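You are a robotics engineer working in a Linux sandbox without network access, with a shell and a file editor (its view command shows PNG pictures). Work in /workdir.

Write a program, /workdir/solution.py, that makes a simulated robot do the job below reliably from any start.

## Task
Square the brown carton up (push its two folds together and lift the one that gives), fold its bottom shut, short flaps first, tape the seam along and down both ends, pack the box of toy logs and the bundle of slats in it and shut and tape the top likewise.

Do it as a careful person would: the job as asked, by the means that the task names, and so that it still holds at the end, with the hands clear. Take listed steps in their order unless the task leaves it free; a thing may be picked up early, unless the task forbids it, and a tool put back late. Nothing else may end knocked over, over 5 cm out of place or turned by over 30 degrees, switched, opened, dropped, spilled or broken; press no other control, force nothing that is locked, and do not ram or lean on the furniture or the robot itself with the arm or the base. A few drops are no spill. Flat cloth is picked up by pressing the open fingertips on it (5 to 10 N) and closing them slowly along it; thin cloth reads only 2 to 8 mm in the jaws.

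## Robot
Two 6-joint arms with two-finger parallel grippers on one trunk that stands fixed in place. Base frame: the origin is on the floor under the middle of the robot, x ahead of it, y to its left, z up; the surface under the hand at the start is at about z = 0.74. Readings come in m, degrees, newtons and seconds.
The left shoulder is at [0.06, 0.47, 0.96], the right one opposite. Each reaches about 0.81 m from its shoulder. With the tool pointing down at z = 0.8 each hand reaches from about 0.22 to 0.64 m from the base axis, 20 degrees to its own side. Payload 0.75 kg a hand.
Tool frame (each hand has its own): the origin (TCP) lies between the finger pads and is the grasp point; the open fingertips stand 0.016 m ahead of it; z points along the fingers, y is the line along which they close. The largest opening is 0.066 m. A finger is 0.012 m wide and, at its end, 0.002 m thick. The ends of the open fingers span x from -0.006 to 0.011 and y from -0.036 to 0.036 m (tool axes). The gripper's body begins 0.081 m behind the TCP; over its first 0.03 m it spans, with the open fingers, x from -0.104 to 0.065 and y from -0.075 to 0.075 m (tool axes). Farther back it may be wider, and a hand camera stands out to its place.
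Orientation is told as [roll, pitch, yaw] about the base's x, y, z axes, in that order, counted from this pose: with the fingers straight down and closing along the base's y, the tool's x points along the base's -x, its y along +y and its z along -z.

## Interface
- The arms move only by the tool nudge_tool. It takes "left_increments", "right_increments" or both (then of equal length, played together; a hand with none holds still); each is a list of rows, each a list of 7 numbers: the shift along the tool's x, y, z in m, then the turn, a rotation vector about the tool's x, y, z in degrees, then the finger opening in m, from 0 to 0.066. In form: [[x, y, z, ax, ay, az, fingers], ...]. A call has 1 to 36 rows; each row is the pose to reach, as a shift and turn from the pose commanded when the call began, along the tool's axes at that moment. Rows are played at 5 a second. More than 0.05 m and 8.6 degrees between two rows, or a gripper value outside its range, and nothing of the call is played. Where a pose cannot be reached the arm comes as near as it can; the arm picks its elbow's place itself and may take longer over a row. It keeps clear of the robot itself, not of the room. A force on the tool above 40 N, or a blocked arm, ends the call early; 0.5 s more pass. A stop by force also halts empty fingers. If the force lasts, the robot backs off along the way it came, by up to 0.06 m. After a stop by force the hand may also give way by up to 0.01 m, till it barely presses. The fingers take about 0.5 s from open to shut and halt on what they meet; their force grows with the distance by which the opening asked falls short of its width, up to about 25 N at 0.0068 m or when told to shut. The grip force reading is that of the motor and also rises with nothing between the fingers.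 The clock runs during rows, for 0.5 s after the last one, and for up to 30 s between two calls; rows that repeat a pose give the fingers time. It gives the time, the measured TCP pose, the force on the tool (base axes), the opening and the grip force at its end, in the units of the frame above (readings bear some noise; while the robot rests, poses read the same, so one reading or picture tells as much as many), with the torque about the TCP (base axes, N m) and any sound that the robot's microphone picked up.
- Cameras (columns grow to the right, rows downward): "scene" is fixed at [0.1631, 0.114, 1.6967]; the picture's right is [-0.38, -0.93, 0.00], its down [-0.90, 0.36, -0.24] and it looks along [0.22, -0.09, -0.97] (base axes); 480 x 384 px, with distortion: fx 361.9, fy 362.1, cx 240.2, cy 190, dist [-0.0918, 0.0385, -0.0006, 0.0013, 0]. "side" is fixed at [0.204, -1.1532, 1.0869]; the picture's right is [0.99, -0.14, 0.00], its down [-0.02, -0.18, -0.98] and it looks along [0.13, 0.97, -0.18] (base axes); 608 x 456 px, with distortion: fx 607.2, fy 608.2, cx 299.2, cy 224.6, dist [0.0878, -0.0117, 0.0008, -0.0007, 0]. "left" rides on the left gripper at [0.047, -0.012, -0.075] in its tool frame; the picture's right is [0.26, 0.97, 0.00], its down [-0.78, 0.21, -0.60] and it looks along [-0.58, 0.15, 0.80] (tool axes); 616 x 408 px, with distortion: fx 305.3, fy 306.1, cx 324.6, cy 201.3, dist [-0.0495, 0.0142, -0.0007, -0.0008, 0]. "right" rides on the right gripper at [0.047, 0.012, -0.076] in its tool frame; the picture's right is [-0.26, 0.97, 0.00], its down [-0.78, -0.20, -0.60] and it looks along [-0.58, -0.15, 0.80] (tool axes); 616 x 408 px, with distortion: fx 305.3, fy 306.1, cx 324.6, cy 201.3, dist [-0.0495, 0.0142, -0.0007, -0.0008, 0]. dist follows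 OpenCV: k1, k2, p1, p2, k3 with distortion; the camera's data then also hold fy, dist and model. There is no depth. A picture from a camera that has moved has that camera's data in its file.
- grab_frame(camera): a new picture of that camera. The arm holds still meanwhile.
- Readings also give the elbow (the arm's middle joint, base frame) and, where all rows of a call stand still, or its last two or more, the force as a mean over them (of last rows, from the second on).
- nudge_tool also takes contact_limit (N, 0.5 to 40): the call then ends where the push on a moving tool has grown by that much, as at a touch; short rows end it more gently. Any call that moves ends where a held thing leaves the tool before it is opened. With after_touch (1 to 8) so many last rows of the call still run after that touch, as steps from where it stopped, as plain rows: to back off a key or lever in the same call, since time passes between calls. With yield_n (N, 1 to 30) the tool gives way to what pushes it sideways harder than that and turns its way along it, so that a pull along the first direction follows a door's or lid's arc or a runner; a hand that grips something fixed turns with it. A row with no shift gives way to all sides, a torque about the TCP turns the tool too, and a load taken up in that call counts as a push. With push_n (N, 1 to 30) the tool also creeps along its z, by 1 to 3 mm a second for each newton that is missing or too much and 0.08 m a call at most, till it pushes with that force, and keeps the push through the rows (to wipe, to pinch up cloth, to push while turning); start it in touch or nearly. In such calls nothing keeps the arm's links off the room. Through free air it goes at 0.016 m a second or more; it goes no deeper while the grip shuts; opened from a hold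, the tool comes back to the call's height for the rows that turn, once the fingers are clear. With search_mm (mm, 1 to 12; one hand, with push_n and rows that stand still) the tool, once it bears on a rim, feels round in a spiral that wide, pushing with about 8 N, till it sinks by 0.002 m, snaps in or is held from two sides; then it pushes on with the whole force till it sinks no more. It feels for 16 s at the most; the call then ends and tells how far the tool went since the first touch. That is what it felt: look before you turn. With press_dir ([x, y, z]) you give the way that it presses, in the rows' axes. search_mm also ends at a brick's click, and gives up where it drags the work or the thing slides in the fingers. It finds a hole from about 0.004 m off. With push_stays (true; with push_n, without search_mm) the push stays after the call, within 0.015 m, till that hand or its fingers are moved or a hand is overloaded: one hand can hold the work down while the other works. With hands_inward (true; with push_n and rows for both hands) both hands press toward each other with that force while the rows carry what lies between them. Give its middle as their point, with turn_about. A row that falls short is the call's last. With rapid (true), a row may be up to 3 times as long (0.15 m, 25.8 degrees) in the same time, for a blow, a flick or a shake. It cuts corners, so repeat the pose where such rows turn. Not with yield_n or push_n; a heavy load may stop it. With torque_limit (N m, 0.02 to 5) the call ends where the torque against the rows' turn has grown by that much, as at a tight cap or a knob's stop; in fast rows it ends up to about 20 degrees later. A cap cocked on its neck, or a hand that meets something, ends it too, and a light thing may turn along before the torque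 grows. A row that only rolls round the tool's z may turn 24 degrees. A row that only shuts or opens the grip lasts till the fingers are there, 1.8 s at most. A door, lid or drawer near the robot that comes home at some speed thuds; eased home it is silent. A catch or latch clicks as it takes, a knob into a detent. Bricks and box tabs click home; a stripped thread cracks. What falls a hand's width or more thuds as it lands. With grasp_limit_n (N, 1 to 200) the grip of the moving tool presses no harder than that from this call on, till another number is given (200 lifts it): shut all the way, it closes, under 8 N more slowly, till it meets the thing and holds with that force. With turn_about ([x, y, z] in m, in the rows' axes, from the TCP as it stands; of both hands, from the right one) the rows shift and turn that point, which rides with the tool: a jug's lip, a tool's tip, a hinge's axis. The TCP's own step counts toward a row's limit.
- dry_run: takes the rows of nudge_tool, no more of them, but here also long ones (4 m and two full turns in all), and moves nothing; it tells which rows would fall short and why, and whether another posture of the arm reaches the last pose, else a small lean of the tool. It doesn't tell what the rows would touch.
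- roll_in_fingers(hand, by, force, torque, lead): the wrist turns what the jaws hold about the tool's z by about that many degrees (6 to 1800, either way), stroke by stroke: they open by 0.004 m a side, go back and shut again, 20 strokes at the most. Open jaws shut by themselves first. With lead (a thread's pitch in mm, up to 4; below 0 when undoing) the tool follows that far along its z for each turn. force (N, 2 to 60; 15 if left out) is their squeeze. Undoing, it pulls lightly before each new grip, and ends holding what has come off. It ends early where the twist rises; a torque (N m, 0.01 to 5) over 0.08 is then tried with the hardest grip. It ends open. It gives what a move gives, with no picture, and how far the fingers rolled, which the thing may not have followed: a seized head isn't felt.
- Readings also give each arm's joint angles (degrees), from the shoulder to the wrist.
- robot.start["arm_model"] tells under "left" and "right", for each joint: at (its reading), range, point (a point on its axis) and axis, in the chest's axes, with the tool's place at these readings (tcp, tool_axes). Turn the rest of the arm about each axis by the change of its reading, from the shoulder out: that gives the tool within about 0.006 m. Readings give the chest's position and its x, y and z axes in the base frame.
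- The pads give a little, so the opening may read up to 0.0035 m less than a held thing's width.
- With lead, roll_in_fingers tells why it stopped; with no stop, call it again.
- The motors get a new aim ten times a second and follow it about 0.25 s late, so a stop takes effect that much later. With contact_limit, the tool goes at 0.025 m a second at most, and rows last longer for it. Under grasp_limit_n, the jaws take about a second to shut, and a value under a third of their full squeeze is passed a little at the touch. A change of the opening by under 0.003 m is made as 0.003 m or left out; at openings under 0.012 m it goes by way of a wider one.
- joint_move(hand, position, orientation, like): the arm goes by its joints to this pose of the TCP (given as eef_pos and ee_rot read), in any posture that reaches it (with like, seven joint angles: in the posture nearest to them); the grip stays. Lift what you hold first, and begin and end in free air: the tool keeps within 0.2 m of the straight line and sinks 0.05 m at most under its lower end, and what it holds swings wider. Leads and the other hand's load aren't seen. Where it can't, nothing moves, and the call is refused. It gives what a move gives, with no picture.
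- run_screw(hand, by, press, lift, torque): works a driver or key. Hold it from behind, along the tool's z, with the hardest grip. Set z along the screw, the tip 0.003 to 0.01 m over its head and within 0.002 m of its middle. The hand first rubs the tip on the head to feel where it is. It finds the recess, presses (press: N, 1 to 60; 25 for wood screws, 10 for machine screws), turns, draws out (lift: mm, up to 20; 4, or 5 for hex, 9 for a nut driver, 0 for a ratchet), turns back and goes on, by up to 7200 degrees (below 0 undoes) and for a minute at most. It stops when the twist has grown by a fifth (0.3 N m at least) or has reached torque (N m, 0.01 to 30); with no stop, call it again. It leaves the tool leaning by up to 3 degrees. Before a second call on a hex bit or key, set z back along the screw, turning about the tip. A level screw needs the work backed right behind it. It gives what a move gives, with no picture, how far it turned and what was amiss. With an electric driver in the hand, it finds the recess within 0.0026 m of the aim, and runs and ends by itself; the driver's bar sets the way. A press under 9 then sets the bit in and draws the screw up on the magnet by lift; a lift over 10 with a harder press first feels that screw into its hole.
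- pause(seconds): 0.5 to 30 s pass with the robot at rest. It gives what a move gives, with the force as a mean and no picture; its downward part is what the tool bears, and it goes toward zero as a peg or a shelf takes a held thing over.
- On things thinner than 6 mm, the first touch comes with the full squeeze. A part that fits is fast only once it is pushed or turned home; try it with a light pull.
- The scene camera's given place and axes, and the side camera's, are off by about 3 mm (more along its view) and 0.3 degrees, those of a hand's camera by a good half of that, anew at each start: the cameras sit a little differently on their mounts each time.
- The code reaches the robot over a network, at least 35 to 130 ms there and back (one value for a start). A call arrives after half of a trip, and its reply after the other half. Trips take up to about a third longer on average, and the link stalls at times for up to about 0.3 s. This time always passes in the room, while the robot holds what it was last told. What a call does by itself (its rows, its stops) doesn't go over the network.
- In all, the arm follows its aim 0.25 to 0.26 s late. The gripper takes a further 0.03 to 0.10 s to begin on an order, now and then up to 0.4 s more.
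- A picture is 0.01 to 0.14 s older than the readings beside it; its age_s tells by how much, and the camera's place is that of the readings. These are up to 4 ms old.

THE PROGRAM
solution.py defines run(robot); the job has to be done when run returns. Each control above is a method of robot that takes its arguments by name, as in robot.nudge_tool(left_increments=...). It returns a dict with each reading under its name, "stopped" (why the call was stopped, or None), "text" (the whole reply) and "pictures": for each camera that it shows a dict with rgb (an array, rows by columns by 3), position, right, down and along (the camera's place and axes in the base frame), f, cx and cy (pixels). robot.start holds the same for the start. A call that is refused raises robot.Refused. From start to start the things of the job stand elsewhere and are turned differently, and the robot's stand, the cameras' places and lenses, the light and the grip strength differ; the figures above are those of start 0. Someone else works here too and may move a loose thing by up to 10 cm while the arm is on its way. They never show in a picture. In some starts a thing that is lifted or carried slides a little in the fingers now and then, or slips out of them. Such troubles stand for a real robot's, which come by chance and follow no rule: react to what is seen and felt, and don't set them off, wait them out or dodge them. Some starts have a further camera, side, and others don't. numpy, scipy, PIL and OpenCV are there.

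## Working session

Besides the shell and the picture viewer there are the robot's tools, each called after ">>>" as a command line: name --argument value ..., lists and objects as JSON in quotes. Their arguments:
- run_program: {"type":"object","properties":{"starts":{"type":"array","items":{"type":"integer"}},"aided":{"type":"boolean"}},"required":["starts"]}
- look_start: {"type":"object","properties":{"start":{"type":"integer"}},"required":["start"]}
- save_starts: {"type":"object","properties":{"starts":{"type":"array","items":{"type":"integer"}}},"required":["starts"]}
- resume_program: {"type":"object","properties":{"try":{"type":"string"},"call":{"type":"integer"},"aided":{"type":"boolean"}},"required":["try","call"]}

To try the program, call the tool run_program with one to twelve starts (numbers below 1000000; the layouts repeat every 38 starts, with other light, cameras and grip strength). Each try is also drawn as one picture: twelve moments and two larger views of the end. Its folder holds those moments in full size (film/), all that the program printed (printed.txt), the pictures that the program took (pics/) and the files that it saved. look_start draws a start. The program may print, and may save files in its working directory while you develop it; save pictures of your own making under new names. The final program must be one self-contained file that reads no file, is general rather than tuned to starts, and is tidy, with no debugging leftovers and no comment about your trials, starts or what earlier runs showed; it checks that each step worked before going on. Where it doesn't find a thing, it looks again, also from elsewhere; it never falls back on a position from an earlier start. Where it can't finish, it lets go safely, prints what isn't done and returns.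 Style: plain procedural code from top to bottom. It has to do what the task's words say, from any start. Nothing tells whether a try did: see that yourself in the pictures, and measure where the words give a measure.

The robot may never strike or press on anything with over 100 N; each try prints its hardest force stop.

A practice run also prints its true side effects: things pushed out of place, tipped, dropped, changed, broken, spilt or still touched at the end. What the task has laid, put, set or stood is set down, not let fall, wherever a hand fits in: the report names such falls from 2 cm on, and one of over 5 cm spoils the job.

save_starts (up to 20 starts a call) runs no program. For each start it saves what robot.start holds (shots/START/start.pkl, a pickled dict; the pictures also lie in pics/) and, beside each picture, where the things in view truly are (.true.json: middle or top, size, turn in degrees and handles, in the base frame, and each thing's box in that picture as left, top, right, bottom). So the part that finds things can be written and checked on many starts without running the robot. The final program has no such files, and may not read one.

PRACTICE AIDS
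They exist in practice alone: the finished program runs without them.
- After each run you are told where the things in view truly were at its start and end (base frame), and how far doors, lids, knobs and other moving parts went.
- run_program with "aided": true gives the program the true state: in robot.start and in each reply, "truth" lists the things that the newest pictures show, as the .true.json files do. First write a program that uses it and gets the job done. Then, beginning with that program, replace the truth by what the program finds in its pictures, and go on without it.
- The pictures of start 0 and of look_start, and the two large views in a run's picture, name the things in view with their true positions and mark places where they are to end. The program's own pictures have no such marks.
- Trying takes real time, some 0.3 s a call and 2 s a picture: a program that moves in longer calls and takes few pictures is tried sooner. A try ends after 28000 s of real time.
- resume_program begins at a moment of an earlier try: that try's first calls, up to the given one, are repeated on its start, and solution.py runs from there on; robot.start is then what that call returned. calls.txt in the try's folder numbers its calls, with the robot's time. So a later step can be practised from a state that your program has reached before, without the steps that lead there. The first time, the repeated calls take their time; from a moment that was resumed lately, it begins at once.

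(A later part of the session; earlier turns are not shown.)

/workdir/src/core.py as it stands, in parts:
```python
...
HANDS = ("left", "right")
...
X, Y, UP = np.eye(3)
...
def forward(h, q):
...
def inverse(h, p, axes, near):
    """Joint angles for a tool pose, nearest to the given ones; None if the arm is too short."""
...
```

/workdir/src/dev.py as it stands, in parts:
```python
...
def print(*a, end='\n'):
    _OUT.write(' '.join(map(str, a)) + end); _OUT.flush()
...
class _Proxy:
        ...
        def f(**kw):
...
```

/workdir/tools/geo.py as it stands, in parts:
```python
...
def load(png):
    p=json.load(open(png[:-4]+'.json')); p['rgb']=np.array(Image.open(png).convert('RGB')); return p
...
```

```bash
cd /workdir; tail -12 runs/007_start2/log.txt | cut -c1-200; cat > tools/servo.py <<'E'
import sys,pickle,numpy as np
exec(open('src/core.py').read())
np.set_printoptions(precision=3,suppress=True,linewidth=200)
import matplotlib
E
cat > tools/servo.py <<'E'
import sys,pickle,numpy as np
exec(open('src/core.py').read())
np.set_printoptions(precision=3,suppress=True,linewidth=200)
def jac(h,q):
    p,R=forward(h,q);J=[]
    for j in range(6):
        d=np.zeros(6);d[j]=0.01;p1,R1=forward(h,q+d)
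        J.append(np.r_[p1-p,Rot.from_matrix(R1@R.T).as_rotvec()]/np.radians(0.01))
    return np.array(J)
for run in sys.argv[1:]:
  L=pickle.load(open(f'runs/{run}/log.pkl','rb'))
  for h in HANDS:
    E=[];T=[];D=[];G=[];prev=None
    for e in L:
        if e['name']!='nudge_tool': continue
        s=e['S'];q=inverse(h,*s['read'][h],s['joints'][h]); qc=inverse(h,*s['sent'][h],q)
        tau=-jac(h,q)@np.r_[s['force'][h],s['moment'][h]]
        if prev is not None:
            E.append(qc-q);T.append(tau);D.append(qc-prev); G.append([np.sin(np.radians(q[1]+11.23)),np.cos(np.radians(q[1]+q[2]-90)),np.cos(np.radians(q[1]+q[2]-90+q[4]))])
        prev=qc
    E,T,D,G=map(np.array,(E,T,D,G))
    print(run,h)
    for j in range(6):
        A=np.c_[T[:,j],np.ones(len(T)),G]; c=np.linalg.lstsq(A,E[:,j],rcond=None)[0]
        big=abs(D[:,j])>2
        pos=E[big&(D[:,j]>0),j];neg=E[big&(D[:,j]<0),j]
        print(j,'deg/Nm,const,G',c,'res %.3f'%np.std(A@c-E[:,j]),'| move+ %.2f(%.2f) move- %.2f(%.2f)'%(np.median(pos),pos.std(),np.median(neg),neg.std()),'tau',np.median(T[big&(D[:,j]>0),j]).round(2),np.median(T[big&(D[:,j]<0),j]).round(2))
E
python3 tools/servo.py 007_start2 007_start23
```

```text
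#61 t100 | l [403 240 937] e[-3 0 -4] a0.7 F[-5 2 -3] w66.1 | r [432 -335 958] e[-5 -2 3] a0.9 F[-8 -2 -1] w66.1
#62 t101 | l [402 237 938] e[-3 1 -1] a0.6 F[-2 0 -1] w66.1 | r [431 -332 958] e[-4 -1 5] a0.9 F[-5 -2 0] w66.1
#63 t106 | l [492 153 946] e[-2 1 2] a0.3 F[-6 3 0] w66.1 | r [420 -150 920] e[-1 -3 5] a0.4 F[-6 -7 0] w66.1
#64 t107 | l [507 146 954] e[-4 0 2] a0.2 F[-10  4  0] w66.1 | r [428 -154 924] e[-2 -1 3] a0.4 F[-7 -7 0] w66.1
#65 t108 | l [508 146 952] e[-2 1 3] a0.1 F[-6 4 1] w66.1 | r [430 -155 923] e[-2 -1 4] a0.4 F[-7 -5 0] w66.1
#66 t109 | l [508 146 952] e[-2 1 3] a0.1 F[-6 3 1] w66.1 | r [431 -155 924] e[-2 -1 4] a0.4 F[-6 -6 1] w66.1
#67 t112 | l [381 220 936] e[1  0 -14] a1.9 F[8 -6 0] w66.1
#68 t114 | r [377 -222 932] e[-3 -2 -18] a2.4 F[1 1 -5] w66.1
#69 t115 | l [359 254 952] e[2 -2 -13] a1.4 F[6 -6 0] w66.1 | r [376 -234 909] e[-2  0 -10] a1.7 F[6 6 0] w66.1
#70 t116 | l [363 260 937] e[-1 -1 0] a0.2 F[1 -1 4] w66.1 | r [395 -221 895] e[-6 -3 -5] a1.1 F[-8 -6 0] w66.1
#71 t117 | l [353 254 934] e[1 0 -6] a0.6 F[4 -2 1] w66.1 | r [398 -250 915] e[0  1 -15] a1.7 F[8 6 -2] w66.1
#72 t118 | l [356 279 950] e[-2  0 -15] a2.0 F[1 -1 -5] w66.1 | r [391 -248 926] e[-3 -4 -19] a2.7 F[0 -1 -6] w66.1
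007_start2 left
0 deg/Nm,const,G [ 0.157 -0.698  0.18   0.769 -0.154] res 0.155 | move+ 0.17(0.11) move- -0.16(0.12) tau 0.17 -0.17
1 deg/Nm,const,G [ 0.302  0.142  0.458 -0.563  0.969] res 0.807 | move+ 0.71(0.25) move- -0.98(1.02) tau -0.37 -0.24
2 deg/Nm,const,G [ 0.192  0.716 -0.074 -0.845 -0.004] res 0.183 | move+ 0.35(0.37) move- -0.60(0.16) tau 1.73 -2.71
3 deg/Nm,const,G [-0.041 -0.861 -0.673  0.954  0.299] res 0.301 | move+ 0.04(0.38) move- -0.27(0.27) tau 0.04 -0.05
4 deg/Nm,const,G [-0.004 -1.844 -0.437  2.216 -0.07 ] res 0.244 | move+ 0.20(0.23) move- 0.02(0.22) tau -1.0 -0.32
5 deg/Nm,const,G [-1.997  0.478  1.153 -0.701 -0.476] res 0.325 | move+ 0.26(0.29) move- -0.16(0.35) tau -0.01 0.02
007_start2 right
0 deg/Nm,const,G [ 0.145 -0.236 -0.537  0.824 -0.369] res 0.215 | move+ 0.32(0.20) move- 0.23(0.20) tau -0.1 -0.53
1 deg/Nm,const,G [ 0.3   -1.148  0.715  1.076  1.373] res 0.812 | move+ 1.00(0.29) move- -0.75(0.49) tau -0.5 -0.13
2 deg/Nm,const,G [ 0.194  0.738  0.578 -1.394  0.346] res 0.189 | move+ 0.10(0.42) move- -0.90(0.20) tau 2.32 -2.9
3 deg/Nm,const,G [-0.092 -1.556  0.816  0.65   0.149] res 0.453 | move+ -0.67(0.38) move- -0.75(0.56) tau -0.09 0.07
4 deg/Nm,const,G [-0.021 -3.44   0.129  3.58   0.405] res 0.317 | move+ 0.27(0.34) move- -0.12(0.40) tau -1.34 0.04
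5 deg/Nm,const,G [-1.588  1.891 -0.965 -1.136 -0.315] res 0.436 | move+ 0.83(0.45) move- 0.35(0.46) tau -0.01 -0.0
007_start23 left
0 deg/Nm,const,G [ 0.243 -0.761  0.455  0.69  -0.035] res 0.210 | move+ 0.15(0.17) move- -0.25(0.17) tau 0.23 -0.09
1 deg/Nm,const,G [ 0.401 -0.349  0.264  0.067  0.822] res 0.747 | move+ 0.57(0.17) move- -1.11(1.00) tau -0.24 -0.28
2 deg/Nm,const,G [ 0.196  0.628 -0.017 -0.681 -0.105] res 0.165 | move+ 0.38(0.35) move- -0.55(0.15) tau 1.6 -2.58
3 deg/Nm,const,G [-0.011 -1.452 -0.583  1.846  0.311] res 0.328 | move+ 0.34(0.26) move- -0.00(0.39) tau -0.0 0.04
4 deg/Nm,const,G [-0.05  -1.035 -0.554  1.326  0.064] res 0.287 | move+ 0.23(0.20) move- -0.00(0.26) tau -0.83 -0.41
5 deg/Nm,const,G [-3.441  1.274  1.544 -1.899 -0.404] res 0.301 | move+ 0.03(0.37) move- -0.28(0.26) tau -0.02 0.02
007_start23 right
0 deg/Nm,const,G [ 0.127 -0.756 -0.513  1.298 -0.146] res 0.225 | move+ 0.46(0.19) move- -0.03(0.13) tau 0.11 -0.79
1 deg/Nm,const,G [ 0.101  0.26   0.992 -0.732  1.219] res 0.787 | move+ 0.76(0.28) move- -0.73(0.51) tau -0.79 0.17
2 deg/Nm,const,G [ 0.206  0.082  0.479 -0.453  0.117] res 0.210 | move+ 0.25(0.43) move- -0.84(0.18) tau 2.32 -3.25
3 deg/Nm,const,G [-0.534 -2.65   0.87   1.838  0.236] res 0.551 | move+ -0.69(0.27) move- -0.82(0.59) tau -0.24 0.17
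4 deg/Nm,const,G [-0.058 -2.662 -0.108  2.781  0.548] res 0.370 | move+ 0.26(0.33) move- -0.09(0.48) tau -1.21 0.09
5 deg/Nm,const,G [-1.699  2.406 -1.224 -1.673 -0.09 ] res 0.529 | move+ 0.84(0.49) move- 0.38(0.47) tau -0.01 0.0
```

```bash
cd /workdir; cat > tools/servo.py <<'E'
import sys,pickle,numpy as np
exec(open('src/core.py').read())
from scipy.optimize import least_squares
np.set_printoptions(precision=2,suppress=True,linewidth=200)
def jac(h,q):
    p,R=forward(h,q);J=[]
    for j in range(6):
        d=np.zeros(6);d[j]=0.01;p1,R1=forward(h,q+d)
        J.append(np.r_[p1-p,Rot.from_matrix(R1@R.T).as_rotvec()]/np.radians(0.01))
    return np.array(J)
def grav(h,q):
    J=jac(h,q);p,R=forward(h,q)
    hand=J@np.r_[0,0,1,np.cross(-0.12*R[:,2],UP)]   # torque to hold 1 N at the hand
    fo=np.cos(np.radians(q[1]+q[2]-90));up=np.sin(np.radians(q[1]+11.23))
    return hand,np.array([0,-0.3*up-0.15*fo,-0.15*fo,0,0,0])
for run in sys.argv[1:]:
  L=pickle.load(open(f'runs/{run}/log.pkl','rb'))
  for h in HANDS:
    EE=[e['S'] for e in L if e['name']=='nudge_tool' and e['n']<67]
    st=pickle.load(open('shots/%s/start.pkl'%run.split('start')[1],'rb'))
    p0=np.array(st[h+'_eef_pos'])
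    Q=[inverse(h,*s['read'][h],s['joints'][h]) for s in EE]
    G=[grav(h,q) for q in Q]; T=np.array([-jac(h,q)@np.r_[s['force'][h],s['moment'][h]] for q,s in zip(Q,EE)])
    def sim(x):
        R=Rot.from_rotvec(x[3:6],degrees=True).as_matrix();out=[];qp=Q[0];E=[]
        for s,q,g in zip(EE,Q,G):
            qc=inverse(h,p0+x[:3]*0.001+R@(s['sent'][h][0]-p0),R@s['sent'][h][1],q)
            free=qc-x[6:12]*g[0]-x[12]*g[1]*[0,1,0,0,0,0]-x[13]*g[1]*[0,0,1,0,0,0]
            out.append(np.clip(qp,free-x[14:20],free+x[14:20])-q); qp=q; E.append(free-q)
        return np.array(out)[1:],np.array(E)
    r=least_squares(lambda x:np.r_[sim(x)[0].ravel(),x*0.003],np.r_[np.zeros(14),np.ones(6)*0.3],loss='soft_l1',f_scale=0.1);x=r.x
    print(run,h,'init',x[:6],'sag hand',x[6:12],'fore',x[12:14],'fric',x[14:20],'res',sim(x)[0].std(0))
    E=sim(x)[1]
    print('    deg/Nm',np.array([np.polyfit(T[:,j],E[:,j],1)[0] for j in range(6)]),'corr',np.array([np.corrcoef(T[:,j],E[:,j])[0,1] for j in range(6)]))
    if h=='right' and run.endswith('t2'):
        for k in range(1,25): print(E[k],Q[k]-Q[k-1],T[k])
E
python3 tools/servo.py 007_start2 007_start23
```

```text
007_start2 left init [-0.19  0.06  4.36 -0.48 -0.44 -0.  ] sag hand [ 0.    0.33  1.53  2.21 -1.16  0.  ] fore [ 2.33 -1.35] fric [0.15 0.92 0.52 0.16 0.19 0.27] res [0.12 0.55 0.23 0.22 0.21 0.26]
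    deg/Nm [ 0.14  0.32  0.22 -0.1  -0.05 -0.84] corr [ 0.4   0.37  0.95 -0.11 -0.24 -0.09]
007_start2 right init [ 0.37 -0.31 12.8   1.28 -1.01 -0.1 ] sag hand [ 0.    3.6  -1.35  9.76  2.07  0.  ] fore [-1.53  6.38] fric [0.14 0.94 0.49 0.18 0.2  0.24] res [0.12 0.26 0.28 0.25 0.19 0.31]
    deg/Nm [ 0.13  0.24  0.2  -0.02 -0.05 -1.05] corr [ 0.38  0.27  0.92 -0.02 -0.26 -0.11]
[ 0.2   0.22  0.46 -0.28 -0.42  0.39] [ 0.61 -0.01  0.12 -0.27 -1.35  0.76] [ 0.68  0.33  0.37  0.09  0.02 -0.05]
[ 0.14  0.29  0.06 -0.09 -0.03  0.24] [ 0.1  -0.01  0.04 -0.29 -0.1   0.29] [ 0.03 -0.12 -0.57 -0.04 -0.3  -0.05]
[-0.17 -0.91  0.56 -0.05  0.36  0.05] [-34.31 -16.96   9.38  14.1   25.53 -19.84] [ 0.64 -0.06  2.49 -0.12  1.78  0.01]
[ 0.31 -0.94 -0.61 -0.3   0.5   0.47] [ 0.31 -2.28 -1.02 -0.81  3.72  2.34] [ 0.21 -1.44 -1.43  0.36  0.12 -0.  ]
[-0.12 -0.67 -0.49 -0.3   0.37  0.3 ] [ 0.11  0.01 -1.17 -0.1   0.96  0.17] [-0.13 -1.64 -2.14  0.29 -0.22 -0.03]
[-0.32  1.11  0.63  0.57 -0.27 -0.96] [-12.73   4.06   5.33  20.08  -9.36 -49.31] [-0.31  1.19  1.57 -0.56  0.01 -0.01]
[ 0.08  1.03  0.62  0.53 -0.38 -0.8 ] [ 1.31  1.25  1.55  1.51 -2.89 -1.17] [ 0.17  1.1   1.31 -0.25  0.04  0.04]
[ 0.07  0.85  0.41  0.41 -0.16 -0.33] [ 0.96  0.25  0.1   0.12 -0.77  0.3 ] [ 0.06  0.76  0.39 -0.01 -0.31  0.05]
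[ 0.22  0.91 -0.5  -0.38  0.19  0.13] [ 35.59  28.7  -41.32 -33.08  11.36  17.63] [-0.38 -0.7  -3.04  0.07 -1.82  0.  ]
[ 0.1   0.96 -0.49 -0.17 -0.31  0.11] [ 1.26  2.52 -2.08 -0.39 -0.16  1.14] [-0.09 -0.37 -3.06  0.1  -2.21 -0.03]
[ 0.1   0.43  0.26 -0.2  -0.44  0.08] [ 0.14  0.09 -0.07  0.03 -0.14  0.12] [-0.21  0.06 -2.07  0.04 -1.68  0.01]
[-0.27 -0.59 -0.19  0.34  0.15 -0.4 ] [-25.66 -14.48  30.3   -5.47 -31.74 145.63] [-0.29 -1.3  -0.12 -0.16  0.26 -0.09]
[ 0.14  0.55  0.54  0.6  -0.56 -0.61] [ 0.85 -0.04  3.19 -0.65 -4.42  1.46] [ 0.27  1.31  2.32 -0.01  0.9  -0.03]
[ 0.11  0.99 -0.56  0.49 -0.05 -0.46] [ 0.16  0.38 -0.14 -0.11 -0.11  0.18] [ 0.41 -0.67 -3.02  0.09 -1.47 -0.02]
[ 0.01  1.01 -0.5  -0.05  0.21 -0.3 ] [  15.16   11.27  -45.03   -2.74   57.85 -119.11] [-0.13 -1.2  -3.96 -0.08 -2.49 -0.04]
[ 0.2   0.13  0.37 -0.12 -0.2   0.2 ] [ 1.17 -0.02  1.52 -0.   -1.12  0.83] [ 0.33  1.66  2.94 -0.01  1.34 -0.03]
[ 0.05 -0.64  0.63 -0.05 -0.2   0.05] [ 0.08 -0.    0.8  -0.07 -0.29  0.07] [0.17 0.87 3.06 0.02 1.83 0.05]
[ 0.18 -0.78  0.55 -0.28  0.06  0.48] [  9.93 -15.06  31.77 -26.51 -39.15 147.87] [-0.01 -0.08  2.26  0.23  1.45 -0.06]
[ 0.07  1.01 -0.59  0.09  0.11 -0.13] [ 0.07  0.37 -1.47 -0.13  0.36  0.26] [ 1.18 -0.77 -3.35 -0.16 -1.75 -0.02]
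[ 0.24  0.54  0.27 -0.24  0.09  0.47] [ 0.77 -0.02 -0.06 -0.3   0.12  0.75] [ 0.03  0.41  0.04 -0.06  0.05 -0.06]
[-0.18  0.8  -0.48  0.14  0.26 -0.14] [-22.13  -1.67   2.    42.11  17.05 -77.84] [-0.68 -0.52 -3.01  0.17 -1.65  0.01]
[ 0.   -1.24  0.62  0.06 -0.22  0.01] [-1.06 -0.89  2.36  0.29  0.17 -1.23] [ 0.47  0.08  2.91 -0.14  1.76  0.  ]
[ 0.28 -0.7   0.64  0.03 -0.53  0.11] [ 0.07 -0.12  0.71  0.17 -0.88 -0.14] [ 0.16  0.18  2.59 -0.18  1.43  0.03]
[ 0.05 -0.92  0.53  0.06  0.09 -0.2 ] [  9.15  -7.5    4.   -16.46   7.9   -1.5 ] [ 0.11  0.03  2.88 -0.05  2.06 -0.05]
007_start23 left init [ 0.81 -0.78  5.25 -0.42 -0.66  0.06] sag hand [ 0.    0.27  1.48  4.72 -6.98  0.  ] fore [ 3.08 -0.46] fric [0.22 0.91 0.51 0.21 0.23 0.25] res [0.11 0.53 0.2  0.2  0.27 0.21]
    deg/Nm [ 0.23  0.32  0.22 -0.13 -0.06 -2.11] corr [ 0.44  0.38  0.95 -0.12 -0.21 -0.25]
007_start23 right init [ 0.38  0.24 10.59  1.15 -1.02  0.06] sag hand [ 0.    3.6   1.26  5.23  2.6  -0.  ] fore [-1.9   0.66] fric [0.22 0.84 0.53 0.18 0.28 0.24] res [0.12 0.25 0.31 0.25 0.24 0.24]
    deg/Nm [ 0.13  0.08  0.2  -0.47 -0.08 -2.82] corr [ 0.31  0.11  0.93 -0.38 -0.3  -0.23]
```

```bash
cd /workdir; grep -v "^$" runs/007_start2/log.txt | cut -c1-110 | awk '{ $2=""; print }' | sed 's/w66.1//g' | head -66
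```

```text
#1  | l [353 198 976] e[1 0 -5] a1.1 F[7 -6 0]  | r [338 -141 923] e[0 2 -4] a0.8 F[6 8 -1] 
#2  | l [347 191 981] e[-1 2 -6] a1.1 F[-2 3 -5]  | r [338 -136 924] e[1 0 4] a0.4 F[2 -1 1] 
#3  | l [347 188 985] e[-2 1 -4] a0.7 F[-2 3 -4]  | r [338 -136 924] e[1 -1 3] a0.4 F[-1 -1 0] 
#4  | l [365 341 952] e[1 -2 5] a1.1 F[1 0 3]  | r [342 -332 966] e[2 1 -2] a0.8 F[8 2 0] 
#5  | l [364 351 939] e[2 -2 6] a1.1 F[1 -1 4]  | r [334 -333 981] e[-2 -2 -9] a1.3 F[0 0 -5] 
#6  | l [362 350 938] e[3 0 6] a1.1 F[2 2 3]  | r [336 -331 987] e[-3 0 -7] a1.2 F[-1 0 -6] 
#7  | l [320 141 972] e[-1 3 2] a0.7 F[-6 7 -2]  | r [376 -353 967] e[-1 1 7] a1.0 F[1 1 4] 
#8  | l [327 139 971] e[-1 2 3] a0.3 F[-7 6 -3]  | r [376 -347 954] e[0 -1 7] a1.1 F[1 -1 4] 
#9  | l [324 133 974] e[1 3 3] a0.2 F[-6 8 -4]  | r [376 -342 952] e[0 -1 6] a1.0 F[-1 -1 3] 
#10  | l [412 271 954] e[-3 -1 4] a0.6 F[-4 0 0]  | r [410 -142 934] e[-1 -2 4] a0.8 F[-8 -6 -1] 
#11  | l [413 271 955] e[-2 -1 4] a0.5 F[-4 0 1]  | r [411 -141 934] e[0 -1 4] a0.7 F[-8 -6 -2] 
#12  | l [407 270 946] e[1 0 6] a0.8 F[3 0 3]  | r [411 -129 924] e[-2 -3 5] a0.4 F[-8 -7 0] 
#13  | l [405 269 942] e[-5 0 2] a0.5 F[-8 2 0]  | r [410 -128 924] e[0 -1 4] a0.4 F[-6 -5 1] 
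#14  | l [329 181 946] e[0 3 2] a0.4 F[-4 6 -1]  | r [478 -349 899] e[-3 2 -7] a1.2 F[2 2 -4] 
#15  | l [350 168 957] e[-2 2 2] a0.3 F[-4 6 -2]  | r [471 -347 887] e[1 0 5] a0.9 F[4 1 3] 
#16  | l [352 167 954] e[-3 2 2] a0.2 F[-6 6 -1]  | r [472 -346 885] e[-4 -1 3] a0.8 F[-8 -3 0] 
#17  | l [421 220 947] e[-3 1 3] a0.3 F[-7 5 -2]  | r [456 -225 1001] e[-2 -2 4] a0.9 F[-11 -6 -4] w66
#18  | l [420 227 948] e[-3 0 -12] a1.6 F[-2 1 -6]  | r [449 -218 994] e[1 -2 1] a0.7 F[7 4 5] 
#19  | l [427 228 957] e[-3 1 -5] a0.7 F[-5 3 -4]  | r [447 -219 989] e[1 0 -3] a0.7 F[9 5 3] 
#20  | l [393 315 907] e[0 -3 -5] a1.1 F[9 -5 0]  | r [430 -212 966] e[1 1 -4] a0.6 F[6 4 0] 
#21  | l [392 315 907] e[-2 0 -8] a1.2 F[2 0 -4]  | r [434 -208 972] e[-3 -3 4] a0.8 F[-6 -8 -2] 
#22  | l [392 314 907] e[-1 0 -8] a1.1 F[1 0 -5]  | r [435 -208 973] e[-2 -3 4] a0.8 F[-6 -6 -1] 
#23  | l [391 311 909] e[1 -1 -5] a0.9 F[9 -4 -1]  | r [431 -204 973] e[1 -1 5] a0.9 F[-1 -1 0] 
#24  | l [350 228 926] e[-2 1 -3] a0.4 F[-4 4 -3]  | r [400 -286 951] e[-3 0 2] a0.7 F[-8 -2 -2] 
#25  | l [339 237 934] e[2 -4 -6] a0.4 F[7 -6 0]  | r [391 -296 945] e[1 0 -6] a1.1 F[9 3 0] 
#26  | l [337 242 936] e[1 -3 -5] a0.5 F[7 -6 -1]  | r [390 -296 942] e[1 -1 -2] a0.9 F[8 3 1] 
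#27  | l [319 300 910] e[3 -2 6] a0.7 F[2 -2 2]  | r [338 -313 958] e[1 1 -3] a0.7 F[8 4 -1] 
#28  | l [315 315 905] e[3 -2 0] a0.6 F[7 -3 -3]  | r [333 -316 963] e[-4 0 -8] a1.2 F[0 0 -6] 
#29  | l [315 316 905] e[2 -2 2] a0.4 F[5 -2 1]  | r [336 -314 965] e[-5 -1 -1] a0.6 F[-6 -2 -2] 
#30  | l [398 189 954] e[-1 3 2] a0.4 F[-7 6 -2]  | r [367 -279 924] e[-3 -1 2] a0.8 F[-8 -2 -1] 
#31  | l [397 189 958] e[-2 1 -4] a0.4 F[-4 4 -3]  | r [363 -291 908] e[2 2 7] a1.3 F[1 1 5] 
#32  | l [398 189 959] e[-1 -1 -4] a0.4 F[2 -2 -1]  | r [365 -295 905] e[2 2 6] a1.3 F[1 0 5] 
#33  | l [398 189 959] e[-1 -1 -3] a0.4 F[2 -1 0]  | r [365 -295 905] e[2 2 5] a1.2 F[1 0 4] 
#34  | l [363 174 973] e[-1 3 -1] a0.3 F[-2 5 -2]  | r [453 -321 937] e[-3 1 2] a0.7 F[-8 2 1] 
#35  | l [367 187 980] e[1 -3 -3] a0.6 F[4 -8 0]  | r [453 -314 934] e[0 0 7] a1.3 F[2 1 4] 
#36  | l [370 190 980] e[0 -1 1] a0.2 F[4 -6 2]  | r [454 -311 925] e[-1 0 6] a1.1 F[-1 0 2] 
#37  | l [315 200 968] e[1 -1 -4] a0.5 F[5 -5 -2]  | r [331 -161 971] e[-3 -3 -10] a1.5 F[0 0 -5] w66.
#38  | l [300 182 965] e[-1 4 1] a0.3 F[-3 7 -2]  | r [340 -142 992] e[-3 -3 3] a0.7 F[-6 -5 -2] 
#39  | l [301 179 969] e[-1 3 1] a0.5 F[-3 7 -2]  | r [342 -141 992] e[-4 -1 3] a0.5 F[-6 -6 -3] 
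#40  | l [395 348 978] e[-2 -1 1] a0.6 F[-7 3 -3]  | r [466 -307 969] e[-4 0 3] a1.0 F[-11 -2 -3] w66.
#41  | l [409 343 980] e[-3 1 1] a0.5 F[-6 4 -4]  | r [477 -312 951] e[-2 0 6] a0.9 F[-1 -1 3] 
#42  | l [410 343 980] e[-1 -2 2] a0.4 F[-3 1 -1]  | r [478 -315 949] e[-1 0 4] a0.9 F[-4 0 1] 
#43  | l [433 162 962] e[-2 2 1] a0.1 F[-5 8 -1]  | r [421 -162 922] e[-3 -2 4] a0.3 F[-7 -5 0] 
#44  | l [434 162 963] e[-2 2 2] a0.2 F[-5 7 0]  | r [422 -161 922] e[-2 -1 4] a0.5 F[-6 -5 0] 
#45  | l [430 164 960] e[-1 1 -14] a1.6 F[1 1 -6]  | r [407 -145 926] e[-2 -2 -7] a0.7 F[-4 -3 -4] w6
#46  | l [431 163 963] e[-2 0 -12] a1.4 F[-1 1 -5]  | r [405 -143 926] e[-1 -1 -5] a0.7 F[4 2 0] w66.
#47  | l [353 166 985] e[2 -1 -5] a0.6 F[6 -7 -1]  | r [490 -324 954] e[-4 1 3] a1.2 F[-10 -4 -2] w66.
#48  | l [350 171 995] e[0 2 -9] a1.4 F[0 0 -6]  | r [492 -319 947] e[1 -1 7] a1.3 F[2 0 3] 
#49  | l [349 170 996] e[-1 2 -10] a1.4 F[2 1 -5]  | r [489 -320 942] e[0 1 1] a1.1 F[6 2 3] 
#50  | l [496 260 921] e[-4 1 2] a0.2 F[-6 4 0]  | r [306 -141 961] e[1 0 -5] a0.8 F[7 6 0] 
#51  | l [501 260 898] e[1 -3 9] a0.9 F[1 -2 4]  | r [309 -137 962] e[-3 -4 2] a0.2 F[-5 -6 0] 
#52  | l [502 260 894] e[1 -2 8] a0.9 F[1 0 4]  | r [309 -133 959] e[-2 -3 3] a0.6 F[-6 -6 0] 
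#53  | l [353 138 957] e[1 3 -11] a1.4 F[-2 3 -4]  | r [445 -321 986] e[-5 -1 3] a0.6 F[-8 -1 -2] w66
#54  | l [350 132 970] e[1 2 -13] a1.6 F[-1 2 -4]  | r [443 -307 991] e[-2 -3 -5] a1.3 F[-3 0 -5] w66
#55  | l [350 132 971] e[1 1 -12] a1.5 F[0 0 -4]  | r [443 -306 992] e[-2 -2 -5] a1.1 F[-3 0 -5] w66.
#56  | l [349 133 972] e[3 -1 -9] a1.5 F[8 -8 1]  | r [449 -307 996] e[-4 -1 3] a0.6 F[-9 -1 -2] 
#57  | l [443 297 935] e[2 -1 7] a1.2 F[1 -2 4]  | r [405 -271 980] e[1 0 -3] a1.0 F[8 1 -1] 
#58  | l [428 287 930] e[2 0 -6] a1.1 F[8 -1 -1]  | r [403 -277 987] e[2 0 -4] a1.0 F[8 3 -2] 
#59  | l [428 287 930] e[0 0 -7] a1.2 F[6 0 -3]  | r [401 -276 989] e[2 -1 -3] a1.0 F[9 1 -1] 
#60  | l [402 239 934] e[-2 1 0] a0.8 F[-4 3 -1]  | r [420 -344 954] e[-5 -1 3] a1.3 F[-6 -2 -1] 
#61  | l [403 240 937] e[-3 0 -4] a0.7 F[-5 2 -3]  | r [432 -335 958] e[-5 -2 3] a0.9 F[-8 -2 -1] w66
#62  | l [402 237 938] e[-3 1 -1] a0.6 F[-2 0 -1]  | r [431 -332 958] e[-4 -1 5] a0.9 F[-5 -2 0] w66.
#63  | l [492 153 946] e[-2 1 2] a0.3 F[-6 3 0]  | r [420 -150 920] e[-1 -3 5] a0.4 F[-6 -7 0] 
#64  | l [507 146 954] e[-4 0 2] a0.2 F[-10 4 0]  | r [428 -154 924] e[-2 -1 3] a0.4 F[-7 -7 0] w66
#65  | l [508 146 952] e[-2 1 3] a0.1 F[-6 4 1]  | r [430 -155 923] e[-2 -1 4] a0.4 F[-7 -5 0] 
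#66  | l [508 146 952] e[-2 1 3] a0.1 F[-6 3 1]  | r [431 -155 924] e[-2 -1 4] a0.4 F[-6 -6 1] 
```

```bash
cd /workdir; ls; cat src/parts; cat src/core.py
```

```text
exp
pics
runs
shots
solution.py
src
start0
tools
v
src/core.py
import numpy as np
import cv2
from scipy.spatial.transform import Rotation as Rot

HANDS = ("left", "right")
SIDE = {"left": -1, "right": 1}
X, Y, UP = np.eye(3)
TOOL_DOWN = np.diag([-1.0, 1.0, -1.0])
TOOL_IN_WRIST = np.array([[0.0, 0.0, 1.0], [0.0, 1.0, 0.0], [-1.0, 0.0, 0.0]])
UPPER_ARM, UPPER_BEND, FOREARM, HAND = 0.3059, 11.23, 0.3, 0.1997
JOINT_LOW = np.array([-175, -104, 13, -173, -103, -173])
JOINT_HIGH = np.array([175, 69, 176, 173, 124, 173])
OPEN = 0.066
SLACK = np.zeros(6)
S = {}


class Unfinished(Exception):
    pass


def unit(v):
    return np.asarray(v, float) / np.linalg.norm(v)


def turn(axis, degrees):
    return cv2.Rodrigues(unit(axis) * np.radians(degrees))[0]


def level(heading):
    return np.array([np.cos(np.radians(heading)), np.sin(np.radians(heading)), 0.0])


def heading_of(v):
    return float(np.degrees(np.arctan2(v[1], v[0])))


def wrap(angle, period=360):
    return (angle + period / 2) % period - period / 2


def aim(heading, dip, roll=0.0):
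    """Tool axes with the fingers pointing along heading, dip degrees below the horizon."""
    return turn(UP, heading) @ turn(Y, dip - 90) @ TOOL_DOWN @ turn(UP, roll)


def shoulder(h):
    return np.array([0.06, -0.47 * SIDE[h], 0.96])


def forward(h, q):
    s = SIDE[h]
    waist = turn(UP, s * q[0])
    fore = waist @ turn(Y, q[1] + q[2] - 90)
    hand = fore @ turn(X, s * q[3]) @ turn(Y, q[4]) @ turn(X, s * q[5])
    elbow = shoulder(h) + waist @ turn(Y, q[1] + UPPER_BEND) @ UP * UPPER_ARM
    return elbow + fore[:, 0] * FOREARM + hand[:, 0] * HAND, hand @ TOOL_IN_WRIST


def inverse(h, p, axes, near):
    """Joint angles for a tool pose, nearest to the given ones; None if the arm is too short."""
    s = SIDE[h]
    w = p - HAND * axes[:, 2] - shoulder(h)
    d = np.linalg.norm(w)
    if d >= UPPER_ARM + FOREARM:
        return None
    lift = np.degrees(np.arcsin(w[2] / d) + np.arccos((UPPER_ARM ** 2 + d * d - FOREARM ** 2) / (2 * UPPER_ARM * d)))
    bend = np.degrees(np.arccos((UPPER_ARM ** 2 + FOREARM ** 2 - d * d) / (2 * UPPER_ARM * FOREARM)))
    arm = [s * heading_of(w), 90 - lift - UPPER_BEND, 180 - bend + UPPER_BEND]
    m = (turn(UP, s * arm[0]) @ turn(Y, arm[1] + arm[2] - 90)).T @ axes @ TOOL_IN_WRIST.T
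    a, b, c = np.degrees([np.arctan2(m[1, 0], -m[2, 0]), np.arccos(np.clip(m[0, 0], -1, 1)), np.arctan2(m[0, 1], m[0, 2])])
    ways = [np.array(arm + [s * a, b, s * c]), np.array(arm + [s * a + 180, -b, s * c + 180])]
    return min((near + wrap(q - near) for q in ways), key=lambda q: np.abs(q - near).sum())


def note(reply):
    """Keeps a reply's readings, with the tool poses corrected by the joints' offsets."""
    for h in HANDS:
        if h + "_eef_pos" in reply:
            axes = Rot.from_euler("xyz", reply[h + "_ee_rot"], degrees=True).as_matrix() @ TOOL_DOWN
            S["read"][h] = (np.array(reply[h + "_eef_pos"]), axes)
            S["joints"][h] = np.delete(reply[h + "_joint angles"], 2)
            S["at"][h] = true_pose(h, S["read"][h], S["joints"][h], S["offset"][h])
            S["force"][h] = np.array(reply[h + "_ft_force"])
            S["moment"][h] = np.array(reply[h + "_moment"])
            S["width"][h] = reply[h + "_gripper_width"]
    return reply


def true_pose(h, read, joints, offset):
    (p0, r0), (p1, r1) = forward(h, joints), forward(h, joints + offset)
    return read[0] + p1 - p0, r1 @ r0.T @ read[1]


def begin(robot):
    S.update(robot=robot, read={}, at={}, joints={}, force={}, moment={}, width={},
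             offset={h: np.zeros(6) for h in HANDS}, lead={h: np.zeros(6) for h in HANDS},
             grip={h: OPEN for h in HANDS})
    note(robot.start)
    S["sent"] = dict(S["read"])
    S["goal"] = dict(S["joints"])
    S["cmd"] = dict(S["at"])


def set_offsets(h, offset):
    S["goal"][h] = S["goal"][h] + offset - S["offset"][h]
    S["offset"][h] = np.array(offset, float)
    S["cmd"][h] = forward(h, S["goal"][h])
    S["at"][h] = true_pose(h, S["read"][h], S["joints"][h], S["offset"][h])


def between(a, b, t):
    swing = Rot.from_matrix(a[1].T @ b[1]).as_rotvec()
    return (a[0] + (b[0] - a[0]) * t, a[1] @ Rot.from_rotvec(swing * t).as_matrix(),
            *(u + (v - u) * t for u, v in zip(a[2:], b[2:])))


def gap(a, b):
    return np.linalg.norm(b[0] - a[0]), np.degrees(Rot.from_matrix(a[1].T @ b[1]).magnitude())


def plan_rows(h, poses):
    """Turns true poses into rows of (joints, lead against the joints' friction, pose to send, opening)."""
    q, lead, rows = S["goal"][h], S["lead"][h], []
    for p, axes, grip in poses:
        new = inverse(h, p, axes, q)
        if new is None or np.any(new - S["offset"][h] < JOINT_LOW) or np.any(new - S["offset"][h] > JOINT_HIGH):
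            raise Unfinished(f"the {h} hand can't reach {np.round(p, 3)} {new}")
        lead = np.clip(lead + 2 * (new - q), -SLACK, SLACK)
        q = new
        rows.append((q, lead, forward(h, q - S["offset"][h] + lead), grip))
    return rows


def play(rows, **options):
    """Plays planned rows and keeps track of where the command lies afterwards."""
    for k in range(0, len(next(iter(rows.values()))), 36):
        part = {h: r[k:k + 36] for h, r in rows.items()}
        args = {}
        for h, r in part.items():
            p0, r0 = S["sent"][h]
            args[h + "_increments"] = [
                [*map(float, r0.T @ (p - p0)), *map(float, Rot.from_matrix(r0.T @ axes).as_rotvec(degrees=True)),
                 float(np.clip(grip, 0, OPEN))] for _, _, (p, axes), grip in r]
        reply = note(S["robot"].nudge_tool(**args, **options))
        short = any("out of reach" in key for key in reply)
        for h, r in part.items():
            if reply["stopped"] or short:
                S["goal"][h], S["lead"][h], S["sent"][h] = S["joints"][h] + S["offset"][h], np.zeros(6), S["read"][h]
            else:
                S["goal"][h], S["lead"][h], S["sent"][h], S["grip"][h] = r[-1]
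            S["cmd"][h] = forward(h, S["goal"][h])
        if reply["stopped"] or short:
            break
    return reply


def move(left=None, right=None, step=0.03, swing=7.0, **options):
    """Takes one or both hands along straight lines through (position, axes[, opening]) poses."""
    paths = {h: [p] if isinstance(p, tuple) else list(p) for h, p in zip(HANDS, (left, right)) if p is not None}
    last = {h: (*S["cmd"][h], S["grip"][h]) for h in paths}
    poses = {h: [] for h in paths}
    for k in range(max(map(len, paths.values()))):
        goal = {}
        for h, path in paths.items():
            w = (*path[min(k, len(path) - 1)], None)[:3]
            goal[h] = tuple(old if new is None else np.asarray(new, float) for old, new in zip(last[h], w))
        n = max(int(max(d / step, a / swing) - 1e-6) + 1 for d, a in (gap(last[h], goal[h]) for h in paths))
        for h in paths:
            poses[h] += [between(last[h], goal[h], (i + 1) / n) for i in range(n)]
        last = goal
    return play({h: plan_rows(h, poses[h]) for h in paths}, **options)


def settle(left=None, right=None, tolerance=0.002, tries=3):
    """Corrects the command until the readings show the hands at the given poses."""
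    goals = {h: g for h, g in zip(HANDS, (left, right)) if g is not None}
    for _ in range(tries):
        fix = {}
        for h, g in goals.items():
            d, a = gap(S["at"][h], g)
            if d > tolerance or a > 1.5:
                fix[h] = (S["cmd"][h][0] + 0.9 * (g[0] - S["at"][h][0]), g[1] @ S["at"][h][1].T @ S["cmd"][h][1])
        if not fix:
            break
        move(**fix)


def look(camera):
    return S["robot"].grab_frame(camera=camera)["pictures"][camera]
```

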